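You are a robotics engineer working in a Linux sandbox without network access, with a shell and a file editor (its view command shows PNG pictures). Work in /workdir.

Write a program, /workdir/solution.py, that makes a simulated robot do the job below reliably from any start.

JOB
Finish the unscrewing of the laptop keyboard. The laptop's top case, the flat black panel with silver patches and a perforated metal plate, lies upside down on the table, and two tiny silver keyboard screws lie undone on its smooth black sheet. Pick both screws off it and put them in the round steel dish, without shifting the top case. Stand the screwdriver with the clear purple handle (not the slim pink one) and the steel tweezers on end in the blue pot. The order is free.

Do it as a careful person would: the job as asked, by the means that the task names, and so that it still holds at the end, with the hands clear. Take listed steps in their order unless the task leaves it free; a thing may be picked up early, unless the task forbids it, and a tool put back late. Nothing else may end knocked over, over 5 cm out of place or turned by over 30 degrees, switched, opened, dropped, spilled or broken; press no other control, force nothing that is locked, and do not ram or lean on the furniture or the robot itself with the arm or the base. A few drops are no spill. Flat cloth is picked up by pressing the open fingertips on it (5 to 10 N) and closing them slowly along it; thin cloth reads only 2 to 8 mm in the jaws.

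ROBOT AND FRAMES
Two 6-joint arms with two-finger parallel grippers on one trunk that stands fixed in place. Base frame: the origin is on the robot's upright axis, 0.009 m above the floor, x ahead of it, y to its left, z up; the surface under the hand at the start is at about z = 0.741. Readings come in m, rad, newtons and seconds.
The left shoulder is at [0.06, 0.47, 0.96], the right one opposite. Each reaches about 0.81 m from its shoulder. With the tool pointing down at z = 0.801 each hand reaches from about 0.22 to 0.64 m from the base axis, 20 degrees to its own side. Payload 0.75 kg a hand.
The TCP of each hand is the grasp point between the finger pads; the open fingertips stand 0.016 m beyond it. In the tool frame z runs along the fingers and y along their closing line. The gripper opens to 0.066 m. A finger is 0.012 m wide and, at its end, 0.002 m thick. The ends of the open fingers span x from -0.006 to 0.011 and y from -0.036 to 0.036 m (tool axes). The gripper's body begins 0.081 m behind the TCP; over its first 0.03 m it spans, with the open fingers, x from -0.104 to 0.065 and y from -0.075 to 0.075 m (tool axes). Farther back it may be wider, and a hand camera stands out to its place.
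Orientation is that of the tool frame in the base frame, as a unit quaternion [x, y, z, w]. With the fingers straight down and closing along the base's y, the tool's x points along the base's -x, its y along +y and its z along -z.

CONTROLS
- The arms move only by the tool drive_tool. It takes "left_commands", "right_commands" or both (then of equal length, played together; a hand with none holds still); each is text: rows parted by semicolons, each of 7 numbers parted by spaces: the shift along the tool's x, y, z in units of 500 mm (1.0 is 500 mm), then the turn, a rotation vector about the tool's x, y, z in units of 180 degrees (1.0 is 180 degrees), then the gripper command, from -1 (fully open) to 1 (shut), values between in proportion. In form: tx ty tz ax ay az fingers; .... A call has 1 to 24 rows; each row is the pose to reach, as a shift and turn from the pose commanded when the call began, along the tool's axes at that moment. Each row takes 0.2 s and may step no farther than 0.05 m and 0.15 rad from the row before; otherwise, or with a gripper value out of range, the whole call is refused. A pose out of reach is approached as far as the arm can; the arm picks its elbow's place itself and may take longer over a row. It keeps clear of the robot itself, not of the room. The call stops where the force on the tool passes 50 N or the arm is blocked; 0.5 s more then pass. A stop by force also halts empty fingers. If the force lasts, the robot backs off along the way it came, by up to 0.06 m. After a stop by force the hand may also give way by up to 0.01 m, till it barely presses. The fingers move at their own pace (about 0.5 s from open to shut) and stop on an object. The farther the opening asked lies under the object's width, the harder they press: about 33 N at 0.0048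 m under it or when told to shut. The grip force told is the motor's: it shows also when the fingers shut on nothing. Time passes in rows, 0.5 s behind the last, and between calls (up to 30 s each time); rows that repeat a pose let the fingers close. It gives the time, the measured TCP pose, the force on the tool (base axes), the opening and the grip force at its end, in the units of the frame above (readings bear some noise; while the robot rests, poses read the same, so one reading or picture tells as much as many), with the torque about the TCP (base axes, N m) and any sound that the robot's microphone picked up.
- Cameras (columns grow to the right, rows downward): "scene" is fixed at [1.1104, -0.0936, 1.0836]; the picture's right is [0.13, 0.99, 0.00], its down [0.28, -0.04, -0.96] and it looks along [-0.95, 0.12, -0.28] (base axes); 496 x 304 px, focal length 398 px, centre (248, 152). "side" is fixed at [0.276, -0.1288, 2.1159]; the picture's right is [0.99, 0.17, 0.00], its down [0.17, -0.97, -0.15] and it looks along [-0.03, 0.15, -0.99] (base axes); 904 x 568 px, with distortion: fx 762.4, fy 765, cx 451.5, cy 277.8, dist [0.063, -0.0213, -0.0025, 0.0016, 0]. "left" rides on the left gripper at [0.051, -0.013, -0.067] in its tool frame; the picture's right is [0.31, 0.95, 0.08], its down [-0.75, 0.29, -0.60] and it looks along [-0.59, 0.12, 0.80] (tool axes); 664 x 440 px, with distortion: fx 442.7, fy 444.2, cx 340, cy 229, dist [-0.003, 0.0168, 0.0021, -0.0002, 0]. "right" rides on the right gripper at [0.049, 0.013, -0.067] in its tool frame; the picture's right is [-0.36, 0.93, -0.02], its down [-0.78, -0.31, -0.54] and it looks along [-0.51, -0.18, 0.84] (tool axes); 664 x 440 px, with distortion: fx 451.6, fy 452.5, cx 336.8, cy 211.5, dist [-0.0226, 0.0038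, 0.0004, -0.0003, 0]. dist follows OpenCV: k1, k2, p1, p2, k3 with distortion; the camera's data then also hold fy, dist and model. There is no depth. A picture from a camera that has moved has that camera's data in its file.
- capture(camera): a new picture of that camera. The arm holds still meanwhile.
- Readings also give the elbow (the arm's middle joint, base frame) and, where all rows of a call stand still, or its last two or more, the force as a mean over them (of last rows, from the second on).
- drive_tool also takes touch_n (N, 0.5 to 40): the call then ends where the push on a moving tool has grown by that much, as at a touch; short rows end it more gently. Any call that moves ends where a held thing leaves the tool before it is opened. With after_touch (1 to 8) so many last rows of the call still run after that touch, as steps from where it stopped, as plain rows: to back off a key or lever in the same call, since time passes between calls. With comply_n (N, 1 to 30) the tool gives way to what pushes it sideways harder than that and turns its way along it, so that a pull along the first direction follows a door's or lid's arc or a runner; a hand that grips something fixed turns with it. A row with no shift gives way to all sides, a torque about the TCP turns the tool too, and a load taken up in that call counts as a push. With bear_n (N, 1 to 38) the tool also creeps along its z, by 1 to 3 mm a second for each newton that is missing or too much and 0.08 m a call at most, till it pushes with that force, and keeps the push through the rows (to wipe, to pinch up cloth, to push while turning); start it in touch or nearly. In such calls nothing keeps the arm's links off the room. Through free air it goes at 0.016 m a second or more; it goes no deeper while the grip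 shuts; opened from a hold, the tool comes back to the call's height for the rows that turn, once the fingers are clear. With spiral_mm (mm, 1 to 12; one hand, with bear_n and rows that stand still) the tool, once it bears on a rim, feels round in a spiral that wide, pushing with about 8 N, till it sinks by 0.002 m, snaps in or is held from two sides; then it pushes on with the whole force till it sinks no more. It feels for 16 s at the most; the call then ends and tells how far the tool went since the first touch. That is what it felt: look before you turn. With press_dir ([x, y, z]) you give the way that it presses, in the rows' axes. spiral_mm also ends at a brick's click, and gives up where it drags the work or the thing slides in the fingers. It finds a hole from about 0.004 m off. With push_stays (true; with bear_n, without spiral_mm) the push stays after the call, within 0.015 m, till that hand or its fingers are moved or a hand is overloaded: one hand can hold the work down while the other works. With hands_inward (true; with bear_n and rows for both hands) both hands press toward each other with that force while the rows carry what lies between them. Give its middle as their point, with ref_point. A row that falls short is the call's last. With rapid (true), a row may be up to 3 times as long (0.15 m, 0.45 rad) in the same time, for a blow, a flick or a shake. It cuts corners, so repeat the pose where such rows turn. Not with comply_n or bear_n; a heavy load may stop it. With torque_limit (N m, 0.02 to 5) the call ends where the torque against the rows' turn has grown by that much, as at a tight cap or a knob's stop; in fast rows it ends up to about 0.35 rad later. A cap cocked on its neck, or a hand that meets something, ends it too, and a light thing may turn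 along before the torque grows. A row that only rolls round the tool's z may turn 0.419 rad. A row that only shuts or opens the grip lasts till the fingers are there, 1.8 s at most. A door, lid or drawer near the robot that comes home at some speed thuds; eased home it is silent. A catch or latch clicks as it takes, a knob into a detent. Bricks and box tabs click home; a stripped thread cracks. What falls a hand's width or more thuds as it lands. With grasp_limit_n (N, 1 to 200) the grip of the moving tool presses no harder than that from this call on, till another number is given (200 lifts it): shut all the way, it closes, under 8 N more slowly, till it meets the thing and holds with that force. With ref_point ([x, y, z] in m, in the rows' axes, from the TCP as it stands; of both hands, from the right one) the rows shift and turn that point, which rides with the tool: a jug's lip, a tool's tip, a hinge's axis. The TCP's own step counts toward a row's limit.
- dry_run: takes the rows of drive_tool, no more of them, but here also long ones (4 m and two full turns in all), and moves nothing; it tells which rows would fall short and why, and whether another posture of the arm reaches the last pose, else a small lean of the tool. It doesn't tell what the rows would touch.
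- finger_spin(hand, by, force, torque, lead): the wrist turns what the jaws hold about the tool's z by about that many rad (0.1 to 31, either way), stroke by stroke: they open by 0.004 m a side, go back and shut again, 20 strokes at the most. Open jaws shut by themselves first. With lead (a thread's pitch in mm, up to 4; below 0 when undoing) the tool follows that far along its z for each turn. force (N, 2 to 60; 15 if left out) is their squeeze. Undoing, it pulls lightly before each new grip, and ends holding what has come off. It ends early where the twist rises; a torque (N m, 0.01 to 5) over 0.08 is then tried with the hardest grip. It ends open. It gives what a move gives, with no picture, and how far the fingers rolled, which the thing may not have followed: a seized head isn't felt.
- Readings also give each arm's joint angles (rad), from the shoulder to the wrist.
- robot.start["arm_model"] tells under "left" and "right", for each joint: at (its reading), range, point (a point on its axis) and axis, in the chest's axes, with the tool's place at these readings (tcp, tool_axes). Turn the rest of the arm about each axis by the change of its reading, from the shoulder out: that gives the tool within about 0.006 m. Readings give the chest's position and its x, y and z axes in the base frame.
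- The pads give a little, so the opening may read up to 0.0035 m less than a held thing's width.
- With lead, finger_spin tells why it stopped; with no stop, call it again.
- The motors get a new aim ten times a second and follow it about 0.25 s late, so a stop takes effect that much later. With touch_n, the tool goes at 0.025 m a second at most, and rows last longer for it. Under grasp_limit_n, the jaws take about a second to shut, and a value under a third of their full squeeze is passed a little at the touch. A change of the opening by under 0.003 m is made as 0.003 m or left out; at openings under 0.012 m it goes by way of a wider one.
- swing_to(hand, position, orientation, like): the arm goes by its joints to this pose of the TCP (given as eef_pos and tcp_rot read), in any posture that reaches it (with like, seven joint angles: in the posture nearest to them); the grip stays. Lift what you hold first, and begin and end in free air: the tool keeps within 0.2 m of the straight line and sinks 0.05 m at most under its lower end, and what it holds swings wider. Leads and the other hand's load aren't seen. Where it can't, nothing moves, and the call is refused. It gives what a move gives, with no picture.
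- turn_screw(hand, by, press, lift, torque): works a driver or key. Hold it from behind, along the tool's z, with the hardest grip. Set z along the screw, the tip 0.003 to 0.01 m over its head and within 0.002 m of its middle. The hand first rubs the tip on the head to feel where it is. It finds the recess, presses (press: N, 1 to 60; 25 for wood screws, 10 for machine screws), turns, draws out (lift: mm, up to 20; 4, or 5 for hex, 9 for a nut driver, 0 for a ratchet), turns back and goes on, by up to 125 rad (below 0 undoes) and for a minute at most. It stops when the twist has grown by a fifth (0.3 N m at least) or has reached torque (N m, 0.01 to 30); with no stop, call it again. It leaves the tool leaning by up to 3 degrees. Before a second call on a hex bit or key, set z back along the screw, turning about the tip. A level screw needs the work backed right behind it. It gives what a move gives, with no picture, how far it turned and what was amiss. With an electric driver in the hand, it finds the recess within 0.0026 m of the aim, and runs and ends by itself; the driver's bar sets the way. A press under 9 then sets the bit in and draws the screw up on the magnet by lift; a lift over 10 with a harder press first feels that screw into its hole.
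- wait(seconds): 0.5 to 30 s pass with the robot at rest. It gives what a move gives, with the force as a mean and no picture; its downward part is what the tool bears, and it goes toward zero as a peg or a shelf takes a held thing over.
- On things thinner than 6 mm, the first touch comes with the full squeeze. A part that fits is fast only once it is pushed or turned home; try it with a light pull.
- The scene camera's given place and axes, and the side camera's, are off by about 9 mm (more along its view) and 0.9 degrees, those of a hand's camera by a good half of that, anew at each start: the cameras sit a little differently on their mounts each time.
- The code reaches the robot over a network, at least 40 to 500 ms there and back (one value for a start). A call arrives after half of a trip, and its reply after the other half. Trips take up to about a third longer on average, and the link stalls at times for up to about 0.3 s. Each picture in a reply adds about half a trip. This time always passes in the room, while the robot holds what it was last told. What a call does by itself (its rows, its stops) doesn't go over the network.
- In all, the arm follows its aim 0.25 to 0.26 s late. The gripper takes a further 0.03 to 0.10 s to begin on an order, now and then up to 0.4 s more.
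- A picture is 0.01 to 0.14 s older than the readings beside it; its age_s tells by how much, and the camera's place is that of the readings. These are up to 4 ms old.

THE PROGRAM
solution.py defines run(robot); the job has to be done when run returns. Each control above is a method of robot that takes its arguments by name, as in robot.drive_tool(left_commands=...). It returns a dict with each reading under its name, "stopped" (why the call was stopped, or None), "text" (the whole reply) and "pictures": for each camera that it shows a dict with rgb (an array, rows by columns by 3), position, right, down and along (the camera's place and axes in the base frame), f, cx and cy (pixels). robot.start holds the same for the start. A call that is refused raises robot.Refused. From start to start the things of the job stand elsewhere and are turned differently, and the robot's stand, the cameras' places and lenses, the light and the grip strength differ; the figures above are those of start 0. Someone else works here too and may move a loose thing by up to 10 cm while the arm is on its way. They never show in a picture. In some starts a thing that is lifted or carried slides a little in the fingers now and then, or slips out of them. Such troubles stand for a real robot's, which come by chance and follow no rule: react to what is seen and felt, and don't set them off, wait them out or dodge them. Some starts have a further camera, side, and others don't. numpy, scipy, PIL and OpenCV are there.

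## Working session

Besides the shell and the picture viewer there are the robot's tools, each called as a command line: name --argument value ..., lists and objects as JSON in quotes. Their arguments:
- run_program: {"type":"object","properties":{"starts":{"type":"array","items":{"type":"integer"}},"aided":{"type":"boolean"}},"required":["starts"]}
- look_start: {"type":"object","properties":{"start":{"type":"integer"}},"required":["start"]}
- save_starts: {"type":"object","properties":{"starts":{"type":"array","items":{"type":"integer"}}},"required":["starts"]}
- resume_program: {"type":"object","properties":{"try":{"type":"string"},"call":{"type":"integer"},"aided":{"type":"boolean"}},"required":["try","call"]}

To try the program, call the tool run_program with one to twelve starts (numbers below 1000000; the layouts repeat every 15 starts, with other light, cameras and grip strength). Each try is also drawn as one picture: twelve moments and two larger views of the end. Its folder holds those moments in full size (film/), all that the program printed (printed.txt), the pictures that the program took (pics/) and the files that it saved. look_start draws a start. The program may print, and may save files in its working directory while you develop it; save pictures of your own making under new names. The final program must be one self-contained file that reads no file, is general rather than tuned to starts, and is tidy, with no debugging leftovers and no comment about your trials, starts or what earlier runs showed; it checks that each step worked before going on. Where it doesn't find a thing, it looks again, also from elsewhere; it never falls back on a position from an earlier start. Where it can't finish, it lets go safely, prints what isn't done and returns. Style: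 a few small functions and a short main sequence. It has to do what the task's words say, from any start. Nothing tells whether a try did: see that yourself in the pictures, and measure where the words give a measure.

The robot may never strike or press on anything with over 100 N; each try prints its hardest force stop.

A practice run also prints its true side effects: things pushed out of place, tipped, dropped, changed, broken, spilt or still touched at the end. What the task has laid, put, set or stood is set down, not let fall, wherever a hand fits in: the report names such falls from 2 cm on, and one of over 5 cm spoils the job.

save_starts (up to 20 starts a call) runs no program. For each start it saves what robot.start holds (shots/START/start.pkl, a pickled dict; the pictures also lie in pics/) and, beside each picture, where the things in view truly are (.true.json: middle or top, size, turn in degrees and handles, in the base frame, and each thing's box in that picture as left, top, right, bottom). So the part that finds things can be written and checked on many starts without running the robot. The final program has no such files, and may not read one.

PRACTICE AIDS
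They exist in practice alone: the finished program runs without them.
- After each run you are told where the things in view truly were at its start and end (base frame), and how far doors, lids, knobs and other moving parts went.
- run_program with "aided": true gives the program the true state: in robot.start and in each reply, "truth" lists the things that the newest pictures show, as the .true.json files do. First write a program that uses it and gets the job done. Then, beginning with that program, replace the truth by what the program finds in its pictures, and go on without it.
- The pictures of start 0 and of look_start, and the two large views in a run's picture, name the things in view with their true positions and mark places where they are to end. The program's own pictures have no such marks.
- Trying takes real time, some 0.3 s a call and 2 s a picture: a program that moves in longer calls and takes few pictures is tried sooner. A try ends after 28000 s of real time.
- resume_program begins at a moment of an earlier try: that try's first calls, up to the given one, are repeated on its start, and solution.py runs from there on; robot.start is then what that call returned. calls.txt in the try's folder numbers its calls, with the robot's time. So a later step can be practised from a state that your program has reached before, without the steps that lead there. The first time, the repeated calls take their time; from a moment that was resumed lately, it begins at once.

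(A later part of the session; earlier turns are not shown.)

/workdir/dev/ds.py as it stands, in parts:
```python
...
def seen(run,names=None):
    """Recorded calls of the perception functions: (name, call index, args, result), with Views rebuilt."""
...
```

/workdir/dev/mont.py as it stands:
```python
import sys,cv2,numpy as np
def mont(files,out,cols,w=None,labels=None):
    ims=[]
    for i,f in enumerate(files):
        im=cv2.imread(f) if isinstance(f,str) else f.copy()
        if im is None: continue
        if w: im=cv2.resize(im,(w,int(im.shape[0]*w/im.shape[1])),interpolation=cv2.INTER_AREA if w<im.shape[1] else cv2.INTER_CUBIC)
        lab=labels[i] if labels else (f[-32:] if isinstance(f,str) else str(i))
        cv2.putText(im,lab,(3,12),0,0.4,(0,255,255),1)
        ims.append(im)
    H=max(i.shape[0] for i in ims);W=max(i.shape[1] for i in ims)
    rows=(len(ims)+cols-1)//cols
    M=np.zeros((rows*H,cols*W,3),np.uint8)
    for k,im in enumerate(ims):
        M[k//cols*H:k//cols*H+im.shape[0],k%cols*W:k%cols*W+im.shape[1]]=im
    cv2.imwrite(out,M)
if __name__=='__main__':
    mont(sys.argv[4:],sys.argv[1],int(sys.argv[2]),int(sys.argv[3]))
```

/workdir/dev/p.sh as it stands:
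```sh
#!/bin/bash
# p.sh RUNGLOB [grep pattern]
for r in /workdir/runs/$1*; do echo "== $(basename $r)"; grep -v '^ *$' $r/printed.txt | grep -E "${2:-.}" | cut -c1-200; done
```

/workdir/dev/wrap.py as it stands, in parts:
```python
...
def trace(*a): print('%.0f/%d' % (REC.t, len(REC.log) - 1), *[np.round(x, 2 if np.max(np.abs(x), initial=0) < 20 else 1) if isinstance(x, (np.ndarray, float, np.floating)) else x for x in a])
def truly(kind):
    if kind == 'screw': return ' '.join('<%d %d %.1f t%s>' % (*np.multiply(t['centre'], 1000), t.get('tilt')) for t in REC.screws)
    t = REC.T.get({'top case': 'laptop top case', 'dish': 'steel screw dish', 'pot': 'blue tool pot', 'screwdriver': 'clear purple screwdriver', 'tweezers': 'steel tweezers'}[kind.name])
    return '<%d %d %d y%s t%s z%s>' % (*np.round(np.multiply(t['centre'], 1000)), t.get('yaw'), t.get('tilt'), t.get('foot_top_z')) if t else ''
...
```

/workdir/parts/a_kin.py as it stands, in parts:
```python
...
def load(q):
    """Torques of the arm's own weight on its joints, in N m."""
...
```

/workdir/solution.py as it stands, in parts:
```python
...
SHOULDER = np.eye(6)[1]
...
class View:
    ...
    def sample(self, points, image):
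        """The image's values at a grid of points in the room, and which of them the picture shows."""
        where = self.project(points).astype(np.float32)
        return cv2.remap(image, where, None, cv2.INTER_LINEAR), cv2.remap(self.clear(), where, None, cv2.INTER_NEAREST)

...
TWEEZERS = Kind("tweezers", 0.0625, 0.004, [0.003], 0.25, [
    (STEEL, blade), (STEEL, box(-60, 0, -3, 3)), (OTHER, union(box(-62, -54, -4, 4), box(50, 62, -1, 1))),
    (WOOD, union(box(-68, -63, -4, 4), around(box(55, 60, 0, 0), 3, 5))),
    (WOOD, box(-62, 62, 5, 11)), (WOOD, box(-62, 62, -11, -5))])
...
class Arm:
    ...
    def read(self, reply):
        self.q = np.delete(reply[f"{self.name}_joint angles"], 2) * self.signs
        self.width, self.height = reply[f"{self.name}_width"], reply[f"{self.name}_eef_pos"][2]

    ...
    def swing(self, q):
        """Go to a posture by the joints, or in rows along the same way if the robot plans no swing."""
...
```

```bash
cd /workdir/dev; cat > t22.py <<'E'
from ds import *
for spec in sys.argv[1:]:
  run,hand,a,b=spec.split(':');L=logs.load(run,False);print(run)
  for i in range(int(a),int(b)):
    n,kw,r=L[i];l=r['last'];T=[t for t in r.get('truth',[]) if t['name']=='steel tweezers']
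    if T:
        t=T[0];R=Rotation.from_quat(l[hand+'_tcp_rot']).as_matrix();print(i,n,l['t'],np.array(l[hand+'_eef_pos'])*1000,l[hand+'_width'],l[hand+'_gripper_force'],(np.array(t['centre'])-l[hand+'_eef_pos'])@R*1000,t.get('tilt'),t['foot_top_z'],[k for k in r if 'sound' in k or 'hear' in k])
E
python3 t22.py 018_start70:left:253:259 018_start70:left:282:287 018_start70:left:318:326 018_start70:left:371:384 017_start73:left:292:298 016_start70:left:222:226; dev=1; cd ..; dev/p.sh 018_start25 'dish|specks|END' | sed -n 12,40p | cut -c1-150
```

```text
018_start70
253 drive_tool 320.1 [622.5 694.8 776.8] 0.0262 0.8 [56.7   0.88 10.1 ] 0 [0.76, 0.761] []
254 drive_tool 323.2 [620.8 693.4 776.3] 0.0077 25.0 [56.33  0.96  9.62] 0 [0.76, 0.761] []
255 drive_tool 325.3 [631.6 698.1 815.4] 0.0077 24.8 [56.99  1.25  9.85] 5 [0.797, 0.8] []
256 swing_to 326.8 [637.1 700.6 847.2] 0.0 0.1 [61.31 -5.34 79.02] 0 [0.76, 0.761] []
257 drive_tool 328.7 [639.  701.2 852.4] 0.0042 0.2 [62.72 -8.55 83.71] 0 [0.76, 0.761] []
258 drive_tool 334.2 [637.4 700.6 847. ] 0.0658 0.0 [61.52 -5.78 78.7 ] 0 [0.76, 0.761] []
018_start70
282 drive_tool 363.0 [634.8 705.6 776.9] 0.0262 1.4 [44.26  1.39 15.59] 0 [0.76, 0.761] []
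283 drive_tool 365.7 [634.2 705.5 775.4] 0.0073 25.8 [43.68  0.79 14.11] 2 [0.76, 0.761] []
284 drive_tool 367.7 [644.7 710.  820. ] 0.0073 26.1 [43.42  1.24 13.35] 6 [0.803, 0.807] []
285 swing_to 368.8 [646.5 710.8 827.8] 0.0 0.1 [42.45 -5.21 65.96] 0 [0.76, 0.761] []
286 drive_tool 370.9 [645.  710.  822.8] 0.0038 0.1 [42.04 -2.21 61.36] 0 [0.76, 0.761] []
018_start70
318 drive_tool 412.1 [629.3 742.9 777.8] 0.0262 0.4 [-5.41  0.46 17.45] 0 [0.76, 0.761] []
319 drive_tool 414.8 [627.9 742.1 776.2] 0.0077 26.7 [-4.34  0.94 14.82] 11 [0.759, 0.762] []
320 drive_tool 416.8 [637.7 747.6 818.6] 0.0077 26.6 [-5.    0.09 14.46] 14 [0.802, 0.806] []
321 swing_to 418.7 [643.3 751.1 851.7] 0.0077 25.9 [-4.26  0.55 13.69] 17 [0.836, 0.839] []
322 swing_to 419.9 [562.9 817.8 828. ] 0.0077 27.2 [-5.08  1.22 14.82] 15 [0.809, 0.817] []
323 wait 421.3 [563.  817.5 827.9] 0.0077 26.2 [-5.41  1.22 14.68] 15 [0.809, 0.817] []
324 drive_tool 423.1 [557.6 815.6 809.3] 0.0077 27.0 [-5.68  1.48 14.86] 14 [0.791, 0.797] []
325 drive_tool 425.0 [555.5 813.4 792.8] 0.0077 26.2 [-5.08  1.35 15.4 ] 13 [0.775, 0.779] []
018_start70
371 drive_tool 478.9 [562.4 757.2 774.5] 0.0255 0.1 [56.12 -0.32 17.43] 0 [0.76, 0.761] []
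372 drive_tool 481.6 [562.4 757.2 774.7] 0.0077 25.7 [55.89  0.68 17.7 ] 0 [0.76, 0.761] []
373 drive_tool 483.8 [571.9 761.8 815.3] 0.0077 25.9 [55.8   1.01 17.33] 4 [0.8, 0.804] []
374 swing_to 485.0 [577.8 765.  846. ] 0.0077 26.2 [56.18  1.71 17.18] 7 [0.831, 0.838] []
375 swing_to 486.8 [541.6 833.8 927.8] 0.0077 25.6 [51.2   3.84 17.14] 46 [0.867, 0.926] []
376 drive_tool 491.6 [491.2 845.3 975.9] 0.0077 25.6 [48.73 -0.21 19.71] 66 [0.875, 0.981] []
377 drive_tool 496.3 [ 422.1  836.9 1025.6] 0.0077 25.5 [50.03 -3.65 21.43] 85 [0.91, 1.034] []
378 swing_to 497.2 [ 421.9  839.  1008.7] 0.0077 25.3 [50.06 -4.07 21.06] 83 [0.892, 1.017] []
379 wait 498.6 [ 422.3  838.4 1007.7] 0.0077 25.4 [49.93 -3.69 21.3 ] 83 [0.891, 1.016] []
380 drive_tool 500.6 [420.8 839.2 977.1] 0.0077 25.2 [50.33 -4.6  21.01] 82 [0.861, 0.985] []
381 capture 500.6 [420.8 839.2 977.1] 0.0077 25.2 [50.33 -4.6  21.01] 82 [0.861, 0.985] []
382 drive_tool 503.1 [420.7 838.8 937.4] 0.0077 25.5 [50.51 -4.47 21.4 ] 82 [0.821, 0.945] []
383 capture 503.1 [420.7 838.8 937.4] 0.0077 25.5 [50.51 -4.47 21.4 ] 82 [0.821, 0.945] []
017_start73
292 drive_tool 347.6 [358.6  35.5 767.3] 0.026 0.4 [56.82  0.39 19.95] 0 [0.751, 0.752] []
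293 drive_tool 350.2 [359.7  35.8 767.1] 0.0076 25.2 [56.92  3.14 18.87] 0 [0.751, 0.752] []
294 drive_tool 352.1 [366.3  24.5 809.1] 0.0076 24.3 [56.45  3.93 19.48] 4 [0.785, 0.794] []
295 swing_to 353.1 [370.3  19.3 836.5] 0.0076 25.0 [56.4   3.33 19.97] 7 [0.808, 0.822] []
296 swing_to 354.4 [429.5  21.6 867.3] 0.0 25.9 [ 70.58 -10.22  73.64] 92 [0.771, 0.782] []
297 drive_tool 356.2 [427.2  20.2 867. ] 0.0039 0.1 [71.35 -7.53 73.72] 92 [0.771, 0.782] []
016_start70
222 drive_tool 279.2 [616.3 800.2 778.4] 0.0262 0.8 [40.73  3.21 23.49] 0 [0.76, 0.761] []
223 drive_tool 281.8 [616.  800.  776.4] 0.0059 27.2 [41.34  3.34 20.44] 5 [0.759, 0.763] []
224 drive_tool 284.5 [622.8 805.1 811.1] 0.0 0.7 [34.4  15.28 53.63] 0 [0.76, 0.761] []
225 drive_tool 286.4 [622.8 805.1 811.1] 0.0038 0.0 [34.4  15.28 53.63] 0 [0.76, 0.761] []
170/140 specks [1, 0, 0] [0.7] 0.04
179/145 specks [1, 0, 0] [0.53] -0.0
206/171 disturbed dish 16 371 578 <369 669 771 y59.0 t0 z[0.76, 0.782]>
231/195 locate dish [370.8 672.8 758.1] 0.0 0.77 <369 668 771 y59.0 t0 z[0.76, 0.782]>
231/195 specks [0, -1, 0] [0.22] -0.0
second screw into the dish: a screw is missing in the dish
234/198 locate dish [370.3 672.8 758. ] 0.0 0.79 <369 668 771 y59.0 t0 z[0.76, 0.782]>
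234/198 specks [0, -1, 0] [0.24] 0.03
247/208 specks [1, 0, 0] [] 0.01
252/211 specks [1, 0, 0] [] 0.01
256/214 specks [1, 0, 0] [] 0.01
265/220 specks [-1, 0, 1] [] 0.02
272/226 specks [-1, 0, 1] [] 0.04
281/233 specks [-1, 0, 1] [] 0.02
288/239 specks [-1, 0, 1] [] 0.02
297/245 specks [-1, 0, 1] [] 0.03
304/251 specks [-1, 0, 1] [] 0.01
312/257 specks [-1, 0, 1] [] 0.02
328/265 specks [-1, 0, 1] [] 0.01
337/272 specks [-1, 0, 1] [] 0.03
second screw into the dish: no loose screw is to be seen
448/350 END 0.06 <421 832 813 y-142.0 t93 z[0.762, 0.865]> <417 827 802 y-92.0 t0 z[0.76, 0.845]>
522/403 END 0.04 <408 826 817 y45.0 t126 z[0.759, 0.876]> <418 828 802 y-93.0 t0 z[0.76, 0.845]>
613/470 locate dish [372.4 672.4 758.7] 0.0 0.87 <369 668 771 y59.0 t0 z[0.76, 0.782]>
613/470 specks [0, -1, 0] [0.26 0.24] -0.0
```

```bash
cd /workdir/dev; cat > t23.py <<'E'
from ds import *
ims=[]
for spec in sys.argv[1:]:
    run,*cs=spec.split(':');L,S=seen(run,['specks'])
    for n,i,a,r in S:
        if str(i) in cs:
            for v in a[0]: ims.append(v.sample(a[1],v.rgb)[0][::-1,:,::-1])
mont(ims,'/workdir/v/m.png',4)
E
python3 t23.py 018_start25:195:198:470; cd ..; cat > /tmp/x.py <<'E'

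def run(robot):
    arm = Arm(robot, "left"); arm.opening = 0; q = arm.q.copy()
    def show(t): trace(t, arm.width * 1000, arm.height * 1000, truly(TWEEZERS))
    try:
        for i in range(4):
            arm.read(robot.wait(seconds=1.0)); show('wait')
        for i in range(5):
            arm.swing(q - 0.07 * SHOULDER); show('up')
            arm.swing(q); show('down')
    except Failed as e: print(e)
E
cat parts/*.py /tmp/x.py dev/wrap.py > solution.py
```

```text
(no output)
```

View /workdir/v/m.png

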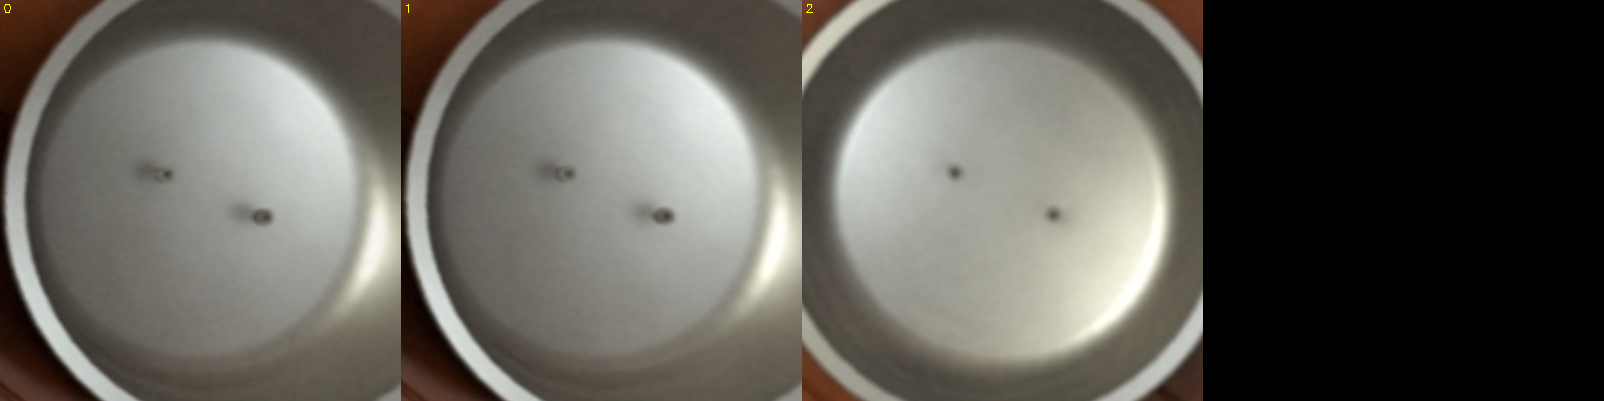

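resume_program --try "018_start70" --call 255 --aided true

```text
start 70: the program ran to its end; ended at 333 s after 5 calls; force stops 0; side effects: none; picture: runs/019_start70/film.png
truly, at the start (base frame, m): steel screw dish middle [0.368, 0.671, 0.771], turned 59.0 degrees; clear purple screwdriver middle [0.182, 0.838, 0.765], turned -50.0 degrees; blue tool pot middle [0.417, 0.827, 0.802], turned -92.0 degrees; steel tweezers middle [0.643, 0.766, 0.76], turned 124.0 degrees; old laptop keyboard middle [0.563, 0.549, 0.763], turned -34.0 degrees; laptop top case middle [0.566, 0.556, 0.764], turned -34.0 degrees; silver foil tape middle [0.599, 0.565, 0.766], turned to -0.0 degrees (shut 0.0, open 150.0); touchpad ribbon fold middle [0.539, 0.638, 0.77], turned to -0.0 degrees (shut 0.0, open 80.0); touchpad ribbon end middle [0.531, 0.659, 0.775], turned to -0.0 degrees (shut 0.0, open 80.0); touchpad ribbon root middle [0.566, 0.632, 0.768], turned to -0.5 degrees (shut 0.0, open 80.0); keyboard ribbon root middle [0.593, 0.614, 0.771], turned to -1.8 degrees (shut 0.0, open 80.0); keyboard ribbon fold middle [0.598, 0.624, 0.776], turned to -1.6 degrees (shut 0.0, open 80.0); keyboard ribbon end middle [0.604, 0.637, 0.781], turned to -0.0 degrees (shut 0.0, open 80.0)
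truly, at the end (base frame, m): steel screw dish middle [0.371, 0.665, 0.771], turned 59.0 degrees; clear purple screwdriver middle [0.182, 0.838, 0.765], turned -50.0 degrees; blue tool pot middle [0.417, 0.827, 0.802], turned -92.0 degrees; steel tweezers middle [0.598, 0.732, 0.76], turned 126.0 degrees; tweezer leaf middle [0.601, 0.728, 0.765], turned to -0.0 degrees (shut 0.0, open 3.0); keyboard ribbon end middle [0.606, 0.637, 0.78], turned to -0.3 degrees (shut 0.0, open 80.0); keyboard ribbon fold middle [0.6, 0.623, 0.776], turned to -2.6 degrees (shut 0.0, open 80.0); keyboard ribbon root middle [0.596, 0.613, 0.771], turned to -2.8 degrees (shut 0.0, open 80.0); touchpad ribbon root middle [0.568, 0.631, 0.768], turned to -1.2 degrees (shut 0.0, open 80.0); touchpad ribbon end middle [0.532, 0.658, 0.774], turned to -0.1 degrees (shut 0.0, open 80.0); touchpad ribbon fold middle [0.541, 0.638, 0.769], turned to -0.6 degrees (shut 0.0, open 80.0); silver foil tape middle [0.601, 0.564, 0.766], turned to -0.0 degrees (shut 0.0, open 150.0); laptop top case middle [0.568, 0.555, 0.764], turned -33.0 degrees; old laptop keyboard middle [0.566, 0.549, 0.763], turned -33.0 degrees; yellow-capped precision screwdriver middle [0.682, 0.897, 0.765], turned 58.0 degrees; slim pink screwdriver middle [0.667, 0.925, 0.763], turned -124.0 degrees
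truly, parts that move: silver foil tape turns from 0 (shut) to 150 (open) degrees: -0 at the start, -0 to -0 on the way, -0 at the end; touchpad ribbon fold turns from 0 (shut) to 80 (open) degrees: -0 at the start, -0.6 to -0 on the way, -0.6 at the end; touchpad ribbon end turns from 0 (shut) to 80 (open) degrees: -0 at the start, -0.1 to -0 on the way, -0.1 at the end; touchpad ribbon root turns from 0 (shut) to 80 (open) degrees: -0.5 at the start, -1.2 to -0.5 on the way, -1.2 at the end; keyboard ribbon root turns from 0 (shut) to 80 (open) degrees: -1.8 at the start, -2.8 to -1.8 on the way, -2.8 at the end; keyboard ribbon fold turns from 0 (shut) to 80 (open) degrees: -1.6 at the start, -2.6 to -1.6 on the way, -2.6 at the end; keyboard ribbon end turns from 0 (shut) to 80 (open) degrees: -0 at the start, -0.3 to -0 on the way, -0.3 at the end; laptop screen lid turns from 0 (shut) to 130 (open) degrees: 94.2 at the start, 94.2 to 94.2 on the way, 94.2 at the end
```

```bash
cd /workdir && dev/p.sh 019 | cut -c1-150
```

```text
== 019_start70
327/1 wait 7.7 815.1 <601 743 798 y124.0 t5 z[0.796, 0.8]>
329/2 wait 7.7 815.1 <601 743 798 y124.0 t5 z[0.796, 0.8]>
330/3 wait 7.7 815.1 <601 743 798 y124.0 t5 z[0.796, 0.8]>
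332/4 wait 7.7 815.1 <601 743 798 y124.0 t5 z[0.796, 0.8]>
STOPPED 5 stopped (left hand): the held thing left the tool; the commanded pose is now the measured one
stopped (left hand): the held thing left the tool; the commanded pose is now the measured one
333/5 real time 15.06 cpu 0.48
```

```bash
cd /workdir && wc -l parts/*.py dev/*.py && cat parts/a_kin.py parts/b_view.py
```

```text
    86 parts/a_kin.py
   196 parts/b_view.py
   112 parts/c_find.py
   178 parts/d_arm.py
   184 parts/e_bench.py
    98 parts/f_screws.py
   161 parts/g_tools.py
    43 parts/h_main.py
    16 dev/ba.py
    41 dev/ba2.py
    69 dev/cal0.py
    32 dev/cal1.py
    24 dev/cam.py
    21 dev/col.py
    27 dev/col2.py
    13 dev/crops.py
    53 dev/ds.py
    16 dev/e1.py
    18 dev/e2.py
    44 dev/e3.py
     5 dev/ed.py
    54 dev/fing.py
    21 dev/fit.py
    28 dev/lag.py
    18 dev/lay.py
    53 dev/lib0.py
    17 dev/logs.py
    18 dev/mont.py
    10 dev/mos.py
    38 dev/pnp.py
    32 dev/replay.py
    11 dev/sum.py
    11 dev/t10.py
     8 dev/t11.py
    18 dev/t12.py
     8 dev/t13.py
    22 dev/t14.py
    10 dev/t15.py
    19 dev/t16.py
     8 dev/t17.py
    11 dev/t18.py
    17 dev/t19.py
    14 dev/t2.py
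     9 dev/t20.py
    25 dev/t21.py
     7 dev/t22.py
     8 dev/t23.py
    13 dev/t3.py
    21 dev/t4.py
    21 dev/t5.py
    22 dev/t6.py
    11 dev/t7.py
    10 dev/t8.py
    11 dev/t9.py
    13 dev/t_find.py
    52 dev/wrap.py
    25 dev/x1.py
    18 dev/x2.py
    13 dev/x3.py
    17 dev/x4.py
  2179 total
from collections import namedtuple
from functools import cached_property

import cv2
import numpy as np
from scipy.ndimage import map_coordinates
from scipy.optimize import least_squares, minimize
from scipy.spatial.transform import Rotation

X, Y, Z = np.eye(3)
DOWN = np.diag([-1.0, 1.0, -1.0])

UPPER_ARM, FOREARM, HAND = np.array([0.0595, 0.0, 0.3]), 0.3, 0.2
LOWEST = np.array([-3.0, -1.5, 0.06, -3.0, -1.78, -3.0])
HIGHEST = np.array([3.0, 1.2, 3.0, 3.0, 2.15, 3.0])
SHOULDER = np.eye(6)[1]
TIP = np.array([0.002, 0.0, 0.016])
OPEN = 0.066
TABLE, SHEET, RIM, POT_FLOOR, DISH_FLOOR = 0.75, 0.0055, 0.085, 0.003, 0.002


def turn(axis, angle):
    """Rotation matrices about an axis, for one angle or an array of them."""
    vectors = np.asarray(angle, float)[..., None] * axis
    return Rotation.from_rotvec(vectors.reshape(-1, 3)).as_matrix().reshape(vectors.shape + (3,))


def level(angle):
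    return np.stack([np.cos(angle), np.sin(angle), np.zeros_like(angle)], -1)


def apart(a, b):
    """Distance as seen from above."""
    return np.linalg.norm((a - b)[..., :2], axis=-1)


def ramp(value, low, high):
    return np.clip((value - low) / (high - low), 0, 1)


def choices(*values):
    """Every combination of the values, as one flat array for each."""
    return [grid.ravel() for grid in np.meshgrid(*values, indexing="ij")]


def forward(shoulder, q):
    """Tool position and rotation for joint angles."""
    q = np.moveaxis(q, -1, 0)
    upper = turn(Z, q[0]) @ turn(Y, q[1])
    fore = upper @ turn(Y, q[2])
    tool = fore @ turn(Z, q[3]) @ turn(Y, q[4]) @ turn(Z, q[5])
    return shoulder + upper @ UPPER_ARM + FOREARM * fore[..., 2] + HAND * tool[..., 2], tool


def inverse(shoulder, position, rotation, flip=1):
    """Joint angles for tool poses, NaN where they are out of reach."""
    x, y, z = np.moveaxis(position - HAND * rotation[..., 2] - shoulder, -1, 0)
    upper, crook = np.linalg.norm(UPPER_ARM), np.arctan2(UPPER_ARM[0], UPPER_ARM[2])
    cosine = (x * x + y * y + z * z - upper**2 - FOREARM**2) / (2 * upper * FOREARM)
    bend = np.arccos(np.where(abs(cosine) <= 1, cosine, np.nan))
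    waist = np.arctan2(y, x)
    lift = np.arctan2(np.hypot(x, y), z) - np.arctan2(FOREARM * np.sin(bend), upper + FOREARM * cosine) - crook
    wrist = turn(Y, -np.nan_to_num(lift + bend + crook)) @ turn(Z, -waist) @ rotation
    return np.stack([waist, lift, bend + crook,
                     np.arctan2(flip * wrist[..., 1, 2], flip * wrist[..., 0, 2]),
                     flip * np.arccos(np.clip(wrist[..., 2, 2], -1, 1)),
                     np.arctan2(flip * wrist[..., 2, 1], -flip * wrist[..., 2, 0])], -1)


def load(q):
    """Torques of the arm's own weight on its joints, in N m."""
    _, lift, elbow, roll, pitch, _ = np.moveaxis(q, -1, 0)
    sine, cosine = np.sin(lift + elbow), np.cos(lift + elbow)
    fore = 4.2 * sine + 1.1 * (sine * np.cos(pitch) + cosine * np.cos(roll) * np.sin(pitch))
    return np.stack([0 * fore, 6.6 * np.sin(lift + 0.15) + fore, fore, -1.1 * sine * np.sin(roll) * np.sin(pitch),
                     1.1 * (cosine * np.sin(pitch) + sine * np.cos(roll) * np.cos(pitch)), 0 * fore], -1)


def true_angles(q, errors):
    return q + errors[..., :6] + errors[..., 12:] * load(q)


def fingertips(shoulder, q, errors):
    """Where the fingertips truly are at these joint readings, and how the hand is turned."""
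    position, rotation = forward(shoulder, true_angles(q, errors))
    return position + rotation @ TIP, rotation


# ---------------------------------------------------------------- pictures and self-calibration

FINGER = np.array([[.0131, .0149, -.014], [.0069, .0022, .016], [.0069, 0, .016], [-.0028, 0, .016],
                   [-.0133, .0028, -.014]])
WOOD, OTHER, STEEL, BRIGHT, DARK, BLUE, PURPLE, SURELY_WOOD = MATERIALS = range(8)
# Spread of the unknowns of one arm: joint offsets, the camera's turn and shift, the joints' give under load.
SPREAD = np.array([.005, .012, .015, .03, .03, .03] + [.006] * 3 + [.0003] * 3 + [0, .003, .005, .02, .02, 0])


def fingers(width):
    """Outlines of the two fingertips in the tool frame."""
    return [((FINGER + Y * width / 2) * [1, side, 1])[::side] for side in (1, -1)]


def wood(rgb):
    r, g, b = np.moveaxis(rgb.astype(np.float32) + 6, -1, 0)
    return (r > 1.4 * g) & (g > 1.2 * b)


def brightness(rgb):
    return np.log(rgb.mean(-1, dtype=np.float32) + 15)


class View:
    """A picture from a hand camera, with the camera's place as calibrated."""

    def __init__(self, picture, arm):
        self.rgb, self.arm, self.q, self.width = picture["rgb"], arm, arm.q, arm.width
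        self.focal = np.array([picture["f"], picture.get("fy", picture["f"])])
        self.middle = np.array([picture["cx"], picture["cy"]])
        self.dist = picture.get("dist", np.zeros(5))
        position, rotation = forward(arm.shoulder, arm.q)
        self.mount = rotation.T @ (picture["position"] - position)
        self.mount_axes = rotation.T @ np.column_stack([picture[k] for k in ("right", "down", "along")])
        self.position, self.axes = camera_pose(arm.shoulder, arm.q, arm.errors, self.mount + arm.bracket, self.mount_axes)

    def pixels(self, local):
        x, y = np.moveaxis(np.clip(local[..., :2] / np.maximum(local[..., 2:], 1e-6), -1.6, 1.6), -1, 0)
        k1, k2, p1, p2, _ = self.dist
        square = x * x + y * y
        gain = 1 + k1 * square + k2 * square**2 + 2 * p1 * y + 2 * p2 * x
        return np.stack([x * gain + p2 * square, y * gain + p1 * square], -1) * self.focal + self.middle

    def project(self, points):
        return self.pixels((points - self.position) @ self.axes)

    def project_tool(self, points):
        return self.pixels((points - self.mount - self.arm.bracket) @ self.mount_axes)

    def clear(self, width=None):
        """Mask of the pixels that the fingers leave free."""
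        mask = np.zeros(self.rgb.shape[:2], np.uint8)
        mask[3:-3, 3:-3] = 1
        for outline in map(self.project_tool, fingers(width or self.width)):
            outline[[0, 4]] += 20 * (outline[[0, 4]] - outline[[1, 3]])
            cv2.fillPoly(mask, [np.int32(outline)], 0)
        return cv2.erode(mask, np.ones((9, 9)))

    @cached_property
    def materials(self):
        """How much each pixel looks like each material. The fingers tell the white balance and the wood the exposure."""
        cast = np.log(np.median(self.rgb[self.clear() == 0], 0) + 2) - [0.11, 0, -0.11]
        r, g, b = np.moveaxis(np.float32(np.log(self.rgb + 4.0) - np.clip(cast - cast.mean(), -0.1, 0.1)), -1, 0)
        light = self.rgb.mean(-1) / np.clip(np.median(np.append(self.rgb[wood(self.rgb) & (self.clear() > 0), 0], 140)), 110, 200)
        warmth_nearby = cv2.morphologyEx(cv2.GaussianBlur(r - b, (0, 0), 2), cv2.MORPH_CLOSE, np.ones((31, 31)))
        other = ramp((r - b) / np.clip(warmth_nearby, np.interp(r, [3.8, 4.6], [1, 0.4]), 1), 0.8, 0.35)
        green, bright = g - (r + b) / 2, ramp(light, 0.55, 1.1)
        pale, violet = other * ramp(b - r, 0.65, 0.35) * ramp(green, 0.25, 0.12), ramp(green, -0.04, -0.14)
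        return np.uint8(255 * np.stack([1 - other, other, pale * (1 - violet) * ramp(light, 0.4, 0.72), other * bright,
                                        other * (1 - bright), ramp(b - r, 0.05, 0.4) * ramp(light, 0.75, 0.45),
                                        pale * violet * ramp(b, 3.2, 3.7), wood(self.rgb)], -1))

    def sample(self, points, image):
        """The image's values at a grid of points in the room, and which of them the picture shows."""
        where = self.project(points).astype(np.float32)
        return cv2.remap(image, where, None, cv2.INTER_LINEAR), cv2.remap(self.clear(), where, None, cv2.INTER_NEAREST)

    def gaze(self, height):
        """Where the middle of the picture meets a level plane."""
        return self.position + self.axes[:, 2] * (height - self.position[2]) / self.axes[2, 2]


def camera_pose(shoulder, q, errors, mount, mount_axes):
    position, rotation = forward(shoulder, true_angles(q, errors))
    twist = Rotation.from_rotvec(errors[..., 6:9]).as_matrix()
    local = TIP[:, None] + twist @ (mount + errors[..., 9:12] - TIP)[..., None]
    return position + (rotation @ local)[..., 0], rotation @ twist @ mount_axes


def grid(centre, half_length, half_width, step, angle=0.0):
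    """A level grid of points whose columns run along the angle."""
    along, across = (np.arange(-round(half / step), round(half / step) + 1) * step for half in (half_length, half_width))
    return centre + along[None, :, None] * level(angle) + across[:, None, None] * level(angle + np.pi / 2)


def fit_bracket(views):
    """How far the camera sits from its stated place, by where the open fingers show in its pictures."""
    light = np.percentile([view.rgb.max(2) for view in views], 80, axis=0).clip(0, 110) + 10.0
    edges = np.array([[a + (b - a) * f, a + (b - a) * (f + 0.01)]
                      for outline in fingers(OPEN) for a, b in zip(outline, outline[1:])
                      if np.linalg.norm(a - b) > 0.005 for f in np.linspace(0.08, 0.92, 10)])

    def contrast(shift, image, gap):
        start, end = np.moveaxis(views[0].project_tool(edges - shift), 1, 0)
        normal = (end - start)[:, ::-1] * [-gap, gap] / np.linalg.norm(end - start, axis=1, keepdims=True)
        inside, outside = (map_coordinates(image, p.T[::-1], order=1, mode="nearest") for p in (start - normal, start + normal))
        return np.mean(inside - outside)

    shift = np.zeros(3)
    for gap in (24, 12, 6, 3, 1.5):
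        image = cv2.GaussianBlur(light if gap < 4 else np.log(light), (0, 0), gap)
        options = dict(initial_simplex=shift + np.eye(4, 3, -1) * gap / 4000, xatol=3e-5, fatol=1)
        shift = minimize(contrast, shift, (image, gap), "Nelder-Mead", options=options).x
    return shift


def describe(view, height):
    """Find the picture's keypoints on its top-down image."""
    centre = view.gaze(height)
    step = np.linalg.norm(centre - view.position) / 450
    rgb, seen = view.sample(grid(centre, 360 * step, 360 * step, step), view.rgb)
    light = brightness(rgb)
    detail = np.uint8(np.clip(128 + 110 * (light - cv2.GaussianBlur(light, (0, 0), 12)), 0, 255))
    keys, view.looks = cv2.SIFT_create(1000, contrastThreshold=0.012).detectAndCompute(detail, cv2.erode(seen, np.ones((9, 9))))
    cells = np.array([key.pt for key in keys]).reshape(-1, 2)
    view.spots = centre + (cells - 360) * step @ np.eye(2, 3)
    view.rays = (view.spots - view.position) @ view.axes
    view.on_wood = map_coordinates(cv2.blur(np.float32(wood(rgb)), (15, 15)), cells.T[::-1], order=0) > 0.8


def match(a, b):
    """Up to twenty pairs of keypoints that two pictures share."""
    if min(len(a.spots), len(b.spots)) < 8:
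        return []
    pairs = np.array([(best.queryIdx, best.trainIdx) for best, second in cv2.BFMatcher().knnMatch(a.looks, b.looks, k=2)
                      if best.distance < 0.8 * second.distance], int).reshape(-1, 2)
    pairs = pairs[np.linalg.norm(a.spots[pairs[:, 0]] - b.spots[pairs[:, 1]], axis=1) < 0.09]
    for column, view in enumerate((a, b)):
        pairs = pairs[np.unique(view.spots[pairs[:, column], 0], return_index=True)[1]]
    if len(pairs) < 8:
        return []
    _, agree = cv2.findHomography(a.spots[pairs[:, 0], :2], b.spots[pairs[:, 1], :2], cv2.RANSAC, 0.003)
    if agree is None or agree.sum() < 8:
        return []
    return np.random.default_rng(0).permutation(pairs[agree[:, 0] > 0])[:20]


class Calibration:
    """Finds the arms' errors and the table's height by making overlapping pictures agree."""

    def __init__(self, arms):
        self.arms, self.views, self.ties, self.touches, self.table = arms, [], [], [], TABLE
        self.unknowns = np.zeros(1 + 2 * len(SPREAD))

    def add(self, view):
        describe(view, self.table + SHEET)
        for index, other in enumerate(self.views):
            if np.linalg.norm(view.gaze(self.table) - other.gaze(self.table)) < 0.5:
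                self.ties += [(len(self.views), index, view.rays[a], other.rays[b], view.on_wood[a]) for a, b in match(view, other)]
        self.views.append(view)

    def learn(self, views):
        for view in views:
            self.add(view)
        if self.ties:
            self.solve()

    def solve(self):
        first, second, first_ray, second_ray, on_wood = map(np.array, zip(*self.ties))
        arm, shoulder, q, mount, mount_axes = map(np.array, zip(*[
            (self.arms.index(v.arm), v.arm.shoulder, v.q, v.mount + v.arm.bracket, v.mount_axes) for v in self.views]))

        def unpack(unknowns):
            errors = unknowns[1:].reshape(2, -1) * SPREAD
            return (TABLE + 0.012 * unknowns[0], errors) + camera_pose(shoulder, q, errors[arm], mount, mount_axes)

        def misfit(unknowns):
            table, errors, position, axes = unpack(unknowns)
            felt = [(fingertips(hand.shoulder, posture, errors[self.arms.index(hand)])[0][2] - table - height) / 0.0007
                    for hand, posture, height in self.touches]
            a, b = (np.einsum("nij,nj->ni", axes[i], ray) for i, ray in ((first, first_ray), (second, second_ray)))
            a, b = a / a[:, 2:], b / b[:, 2:]
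            over_a, over_b = (position[i, 2] - table - np.where(on_wood, 0, SHEET) for i in (first, second))
            gap = position[first] - a * over_a[:, None] - position[second] + b * over_b[:, None]
            parallax, blur = np.linalg.norm(a - b, axis=1) + 1e-9, 0.001 * (over_a + over_b)
            seen = np.stack([np.cross(gap, a - b)[:, 2] / blur,
                             (gap * (a - b)).sum(1) / np.hypot(blur, parallax * np.where(on_wood, 0.001, 0.002))]) / parallax
            return np.r_[(0.5 * seen / (1 + (seen**2).sum(0))**0.3).ravel(), felt, unknowns]

        self.unknowns = least_squares(misfit, self.unknowns, ftol=1e-4).x
        self.table, errors, positions, axes = unpack(self.unknowns)
        self.arms[0].errors, self.arms[1].errors = errors
        for index, view in enumerate(self.views):
            view.position, view.axes = positions[index], axes[index]
```

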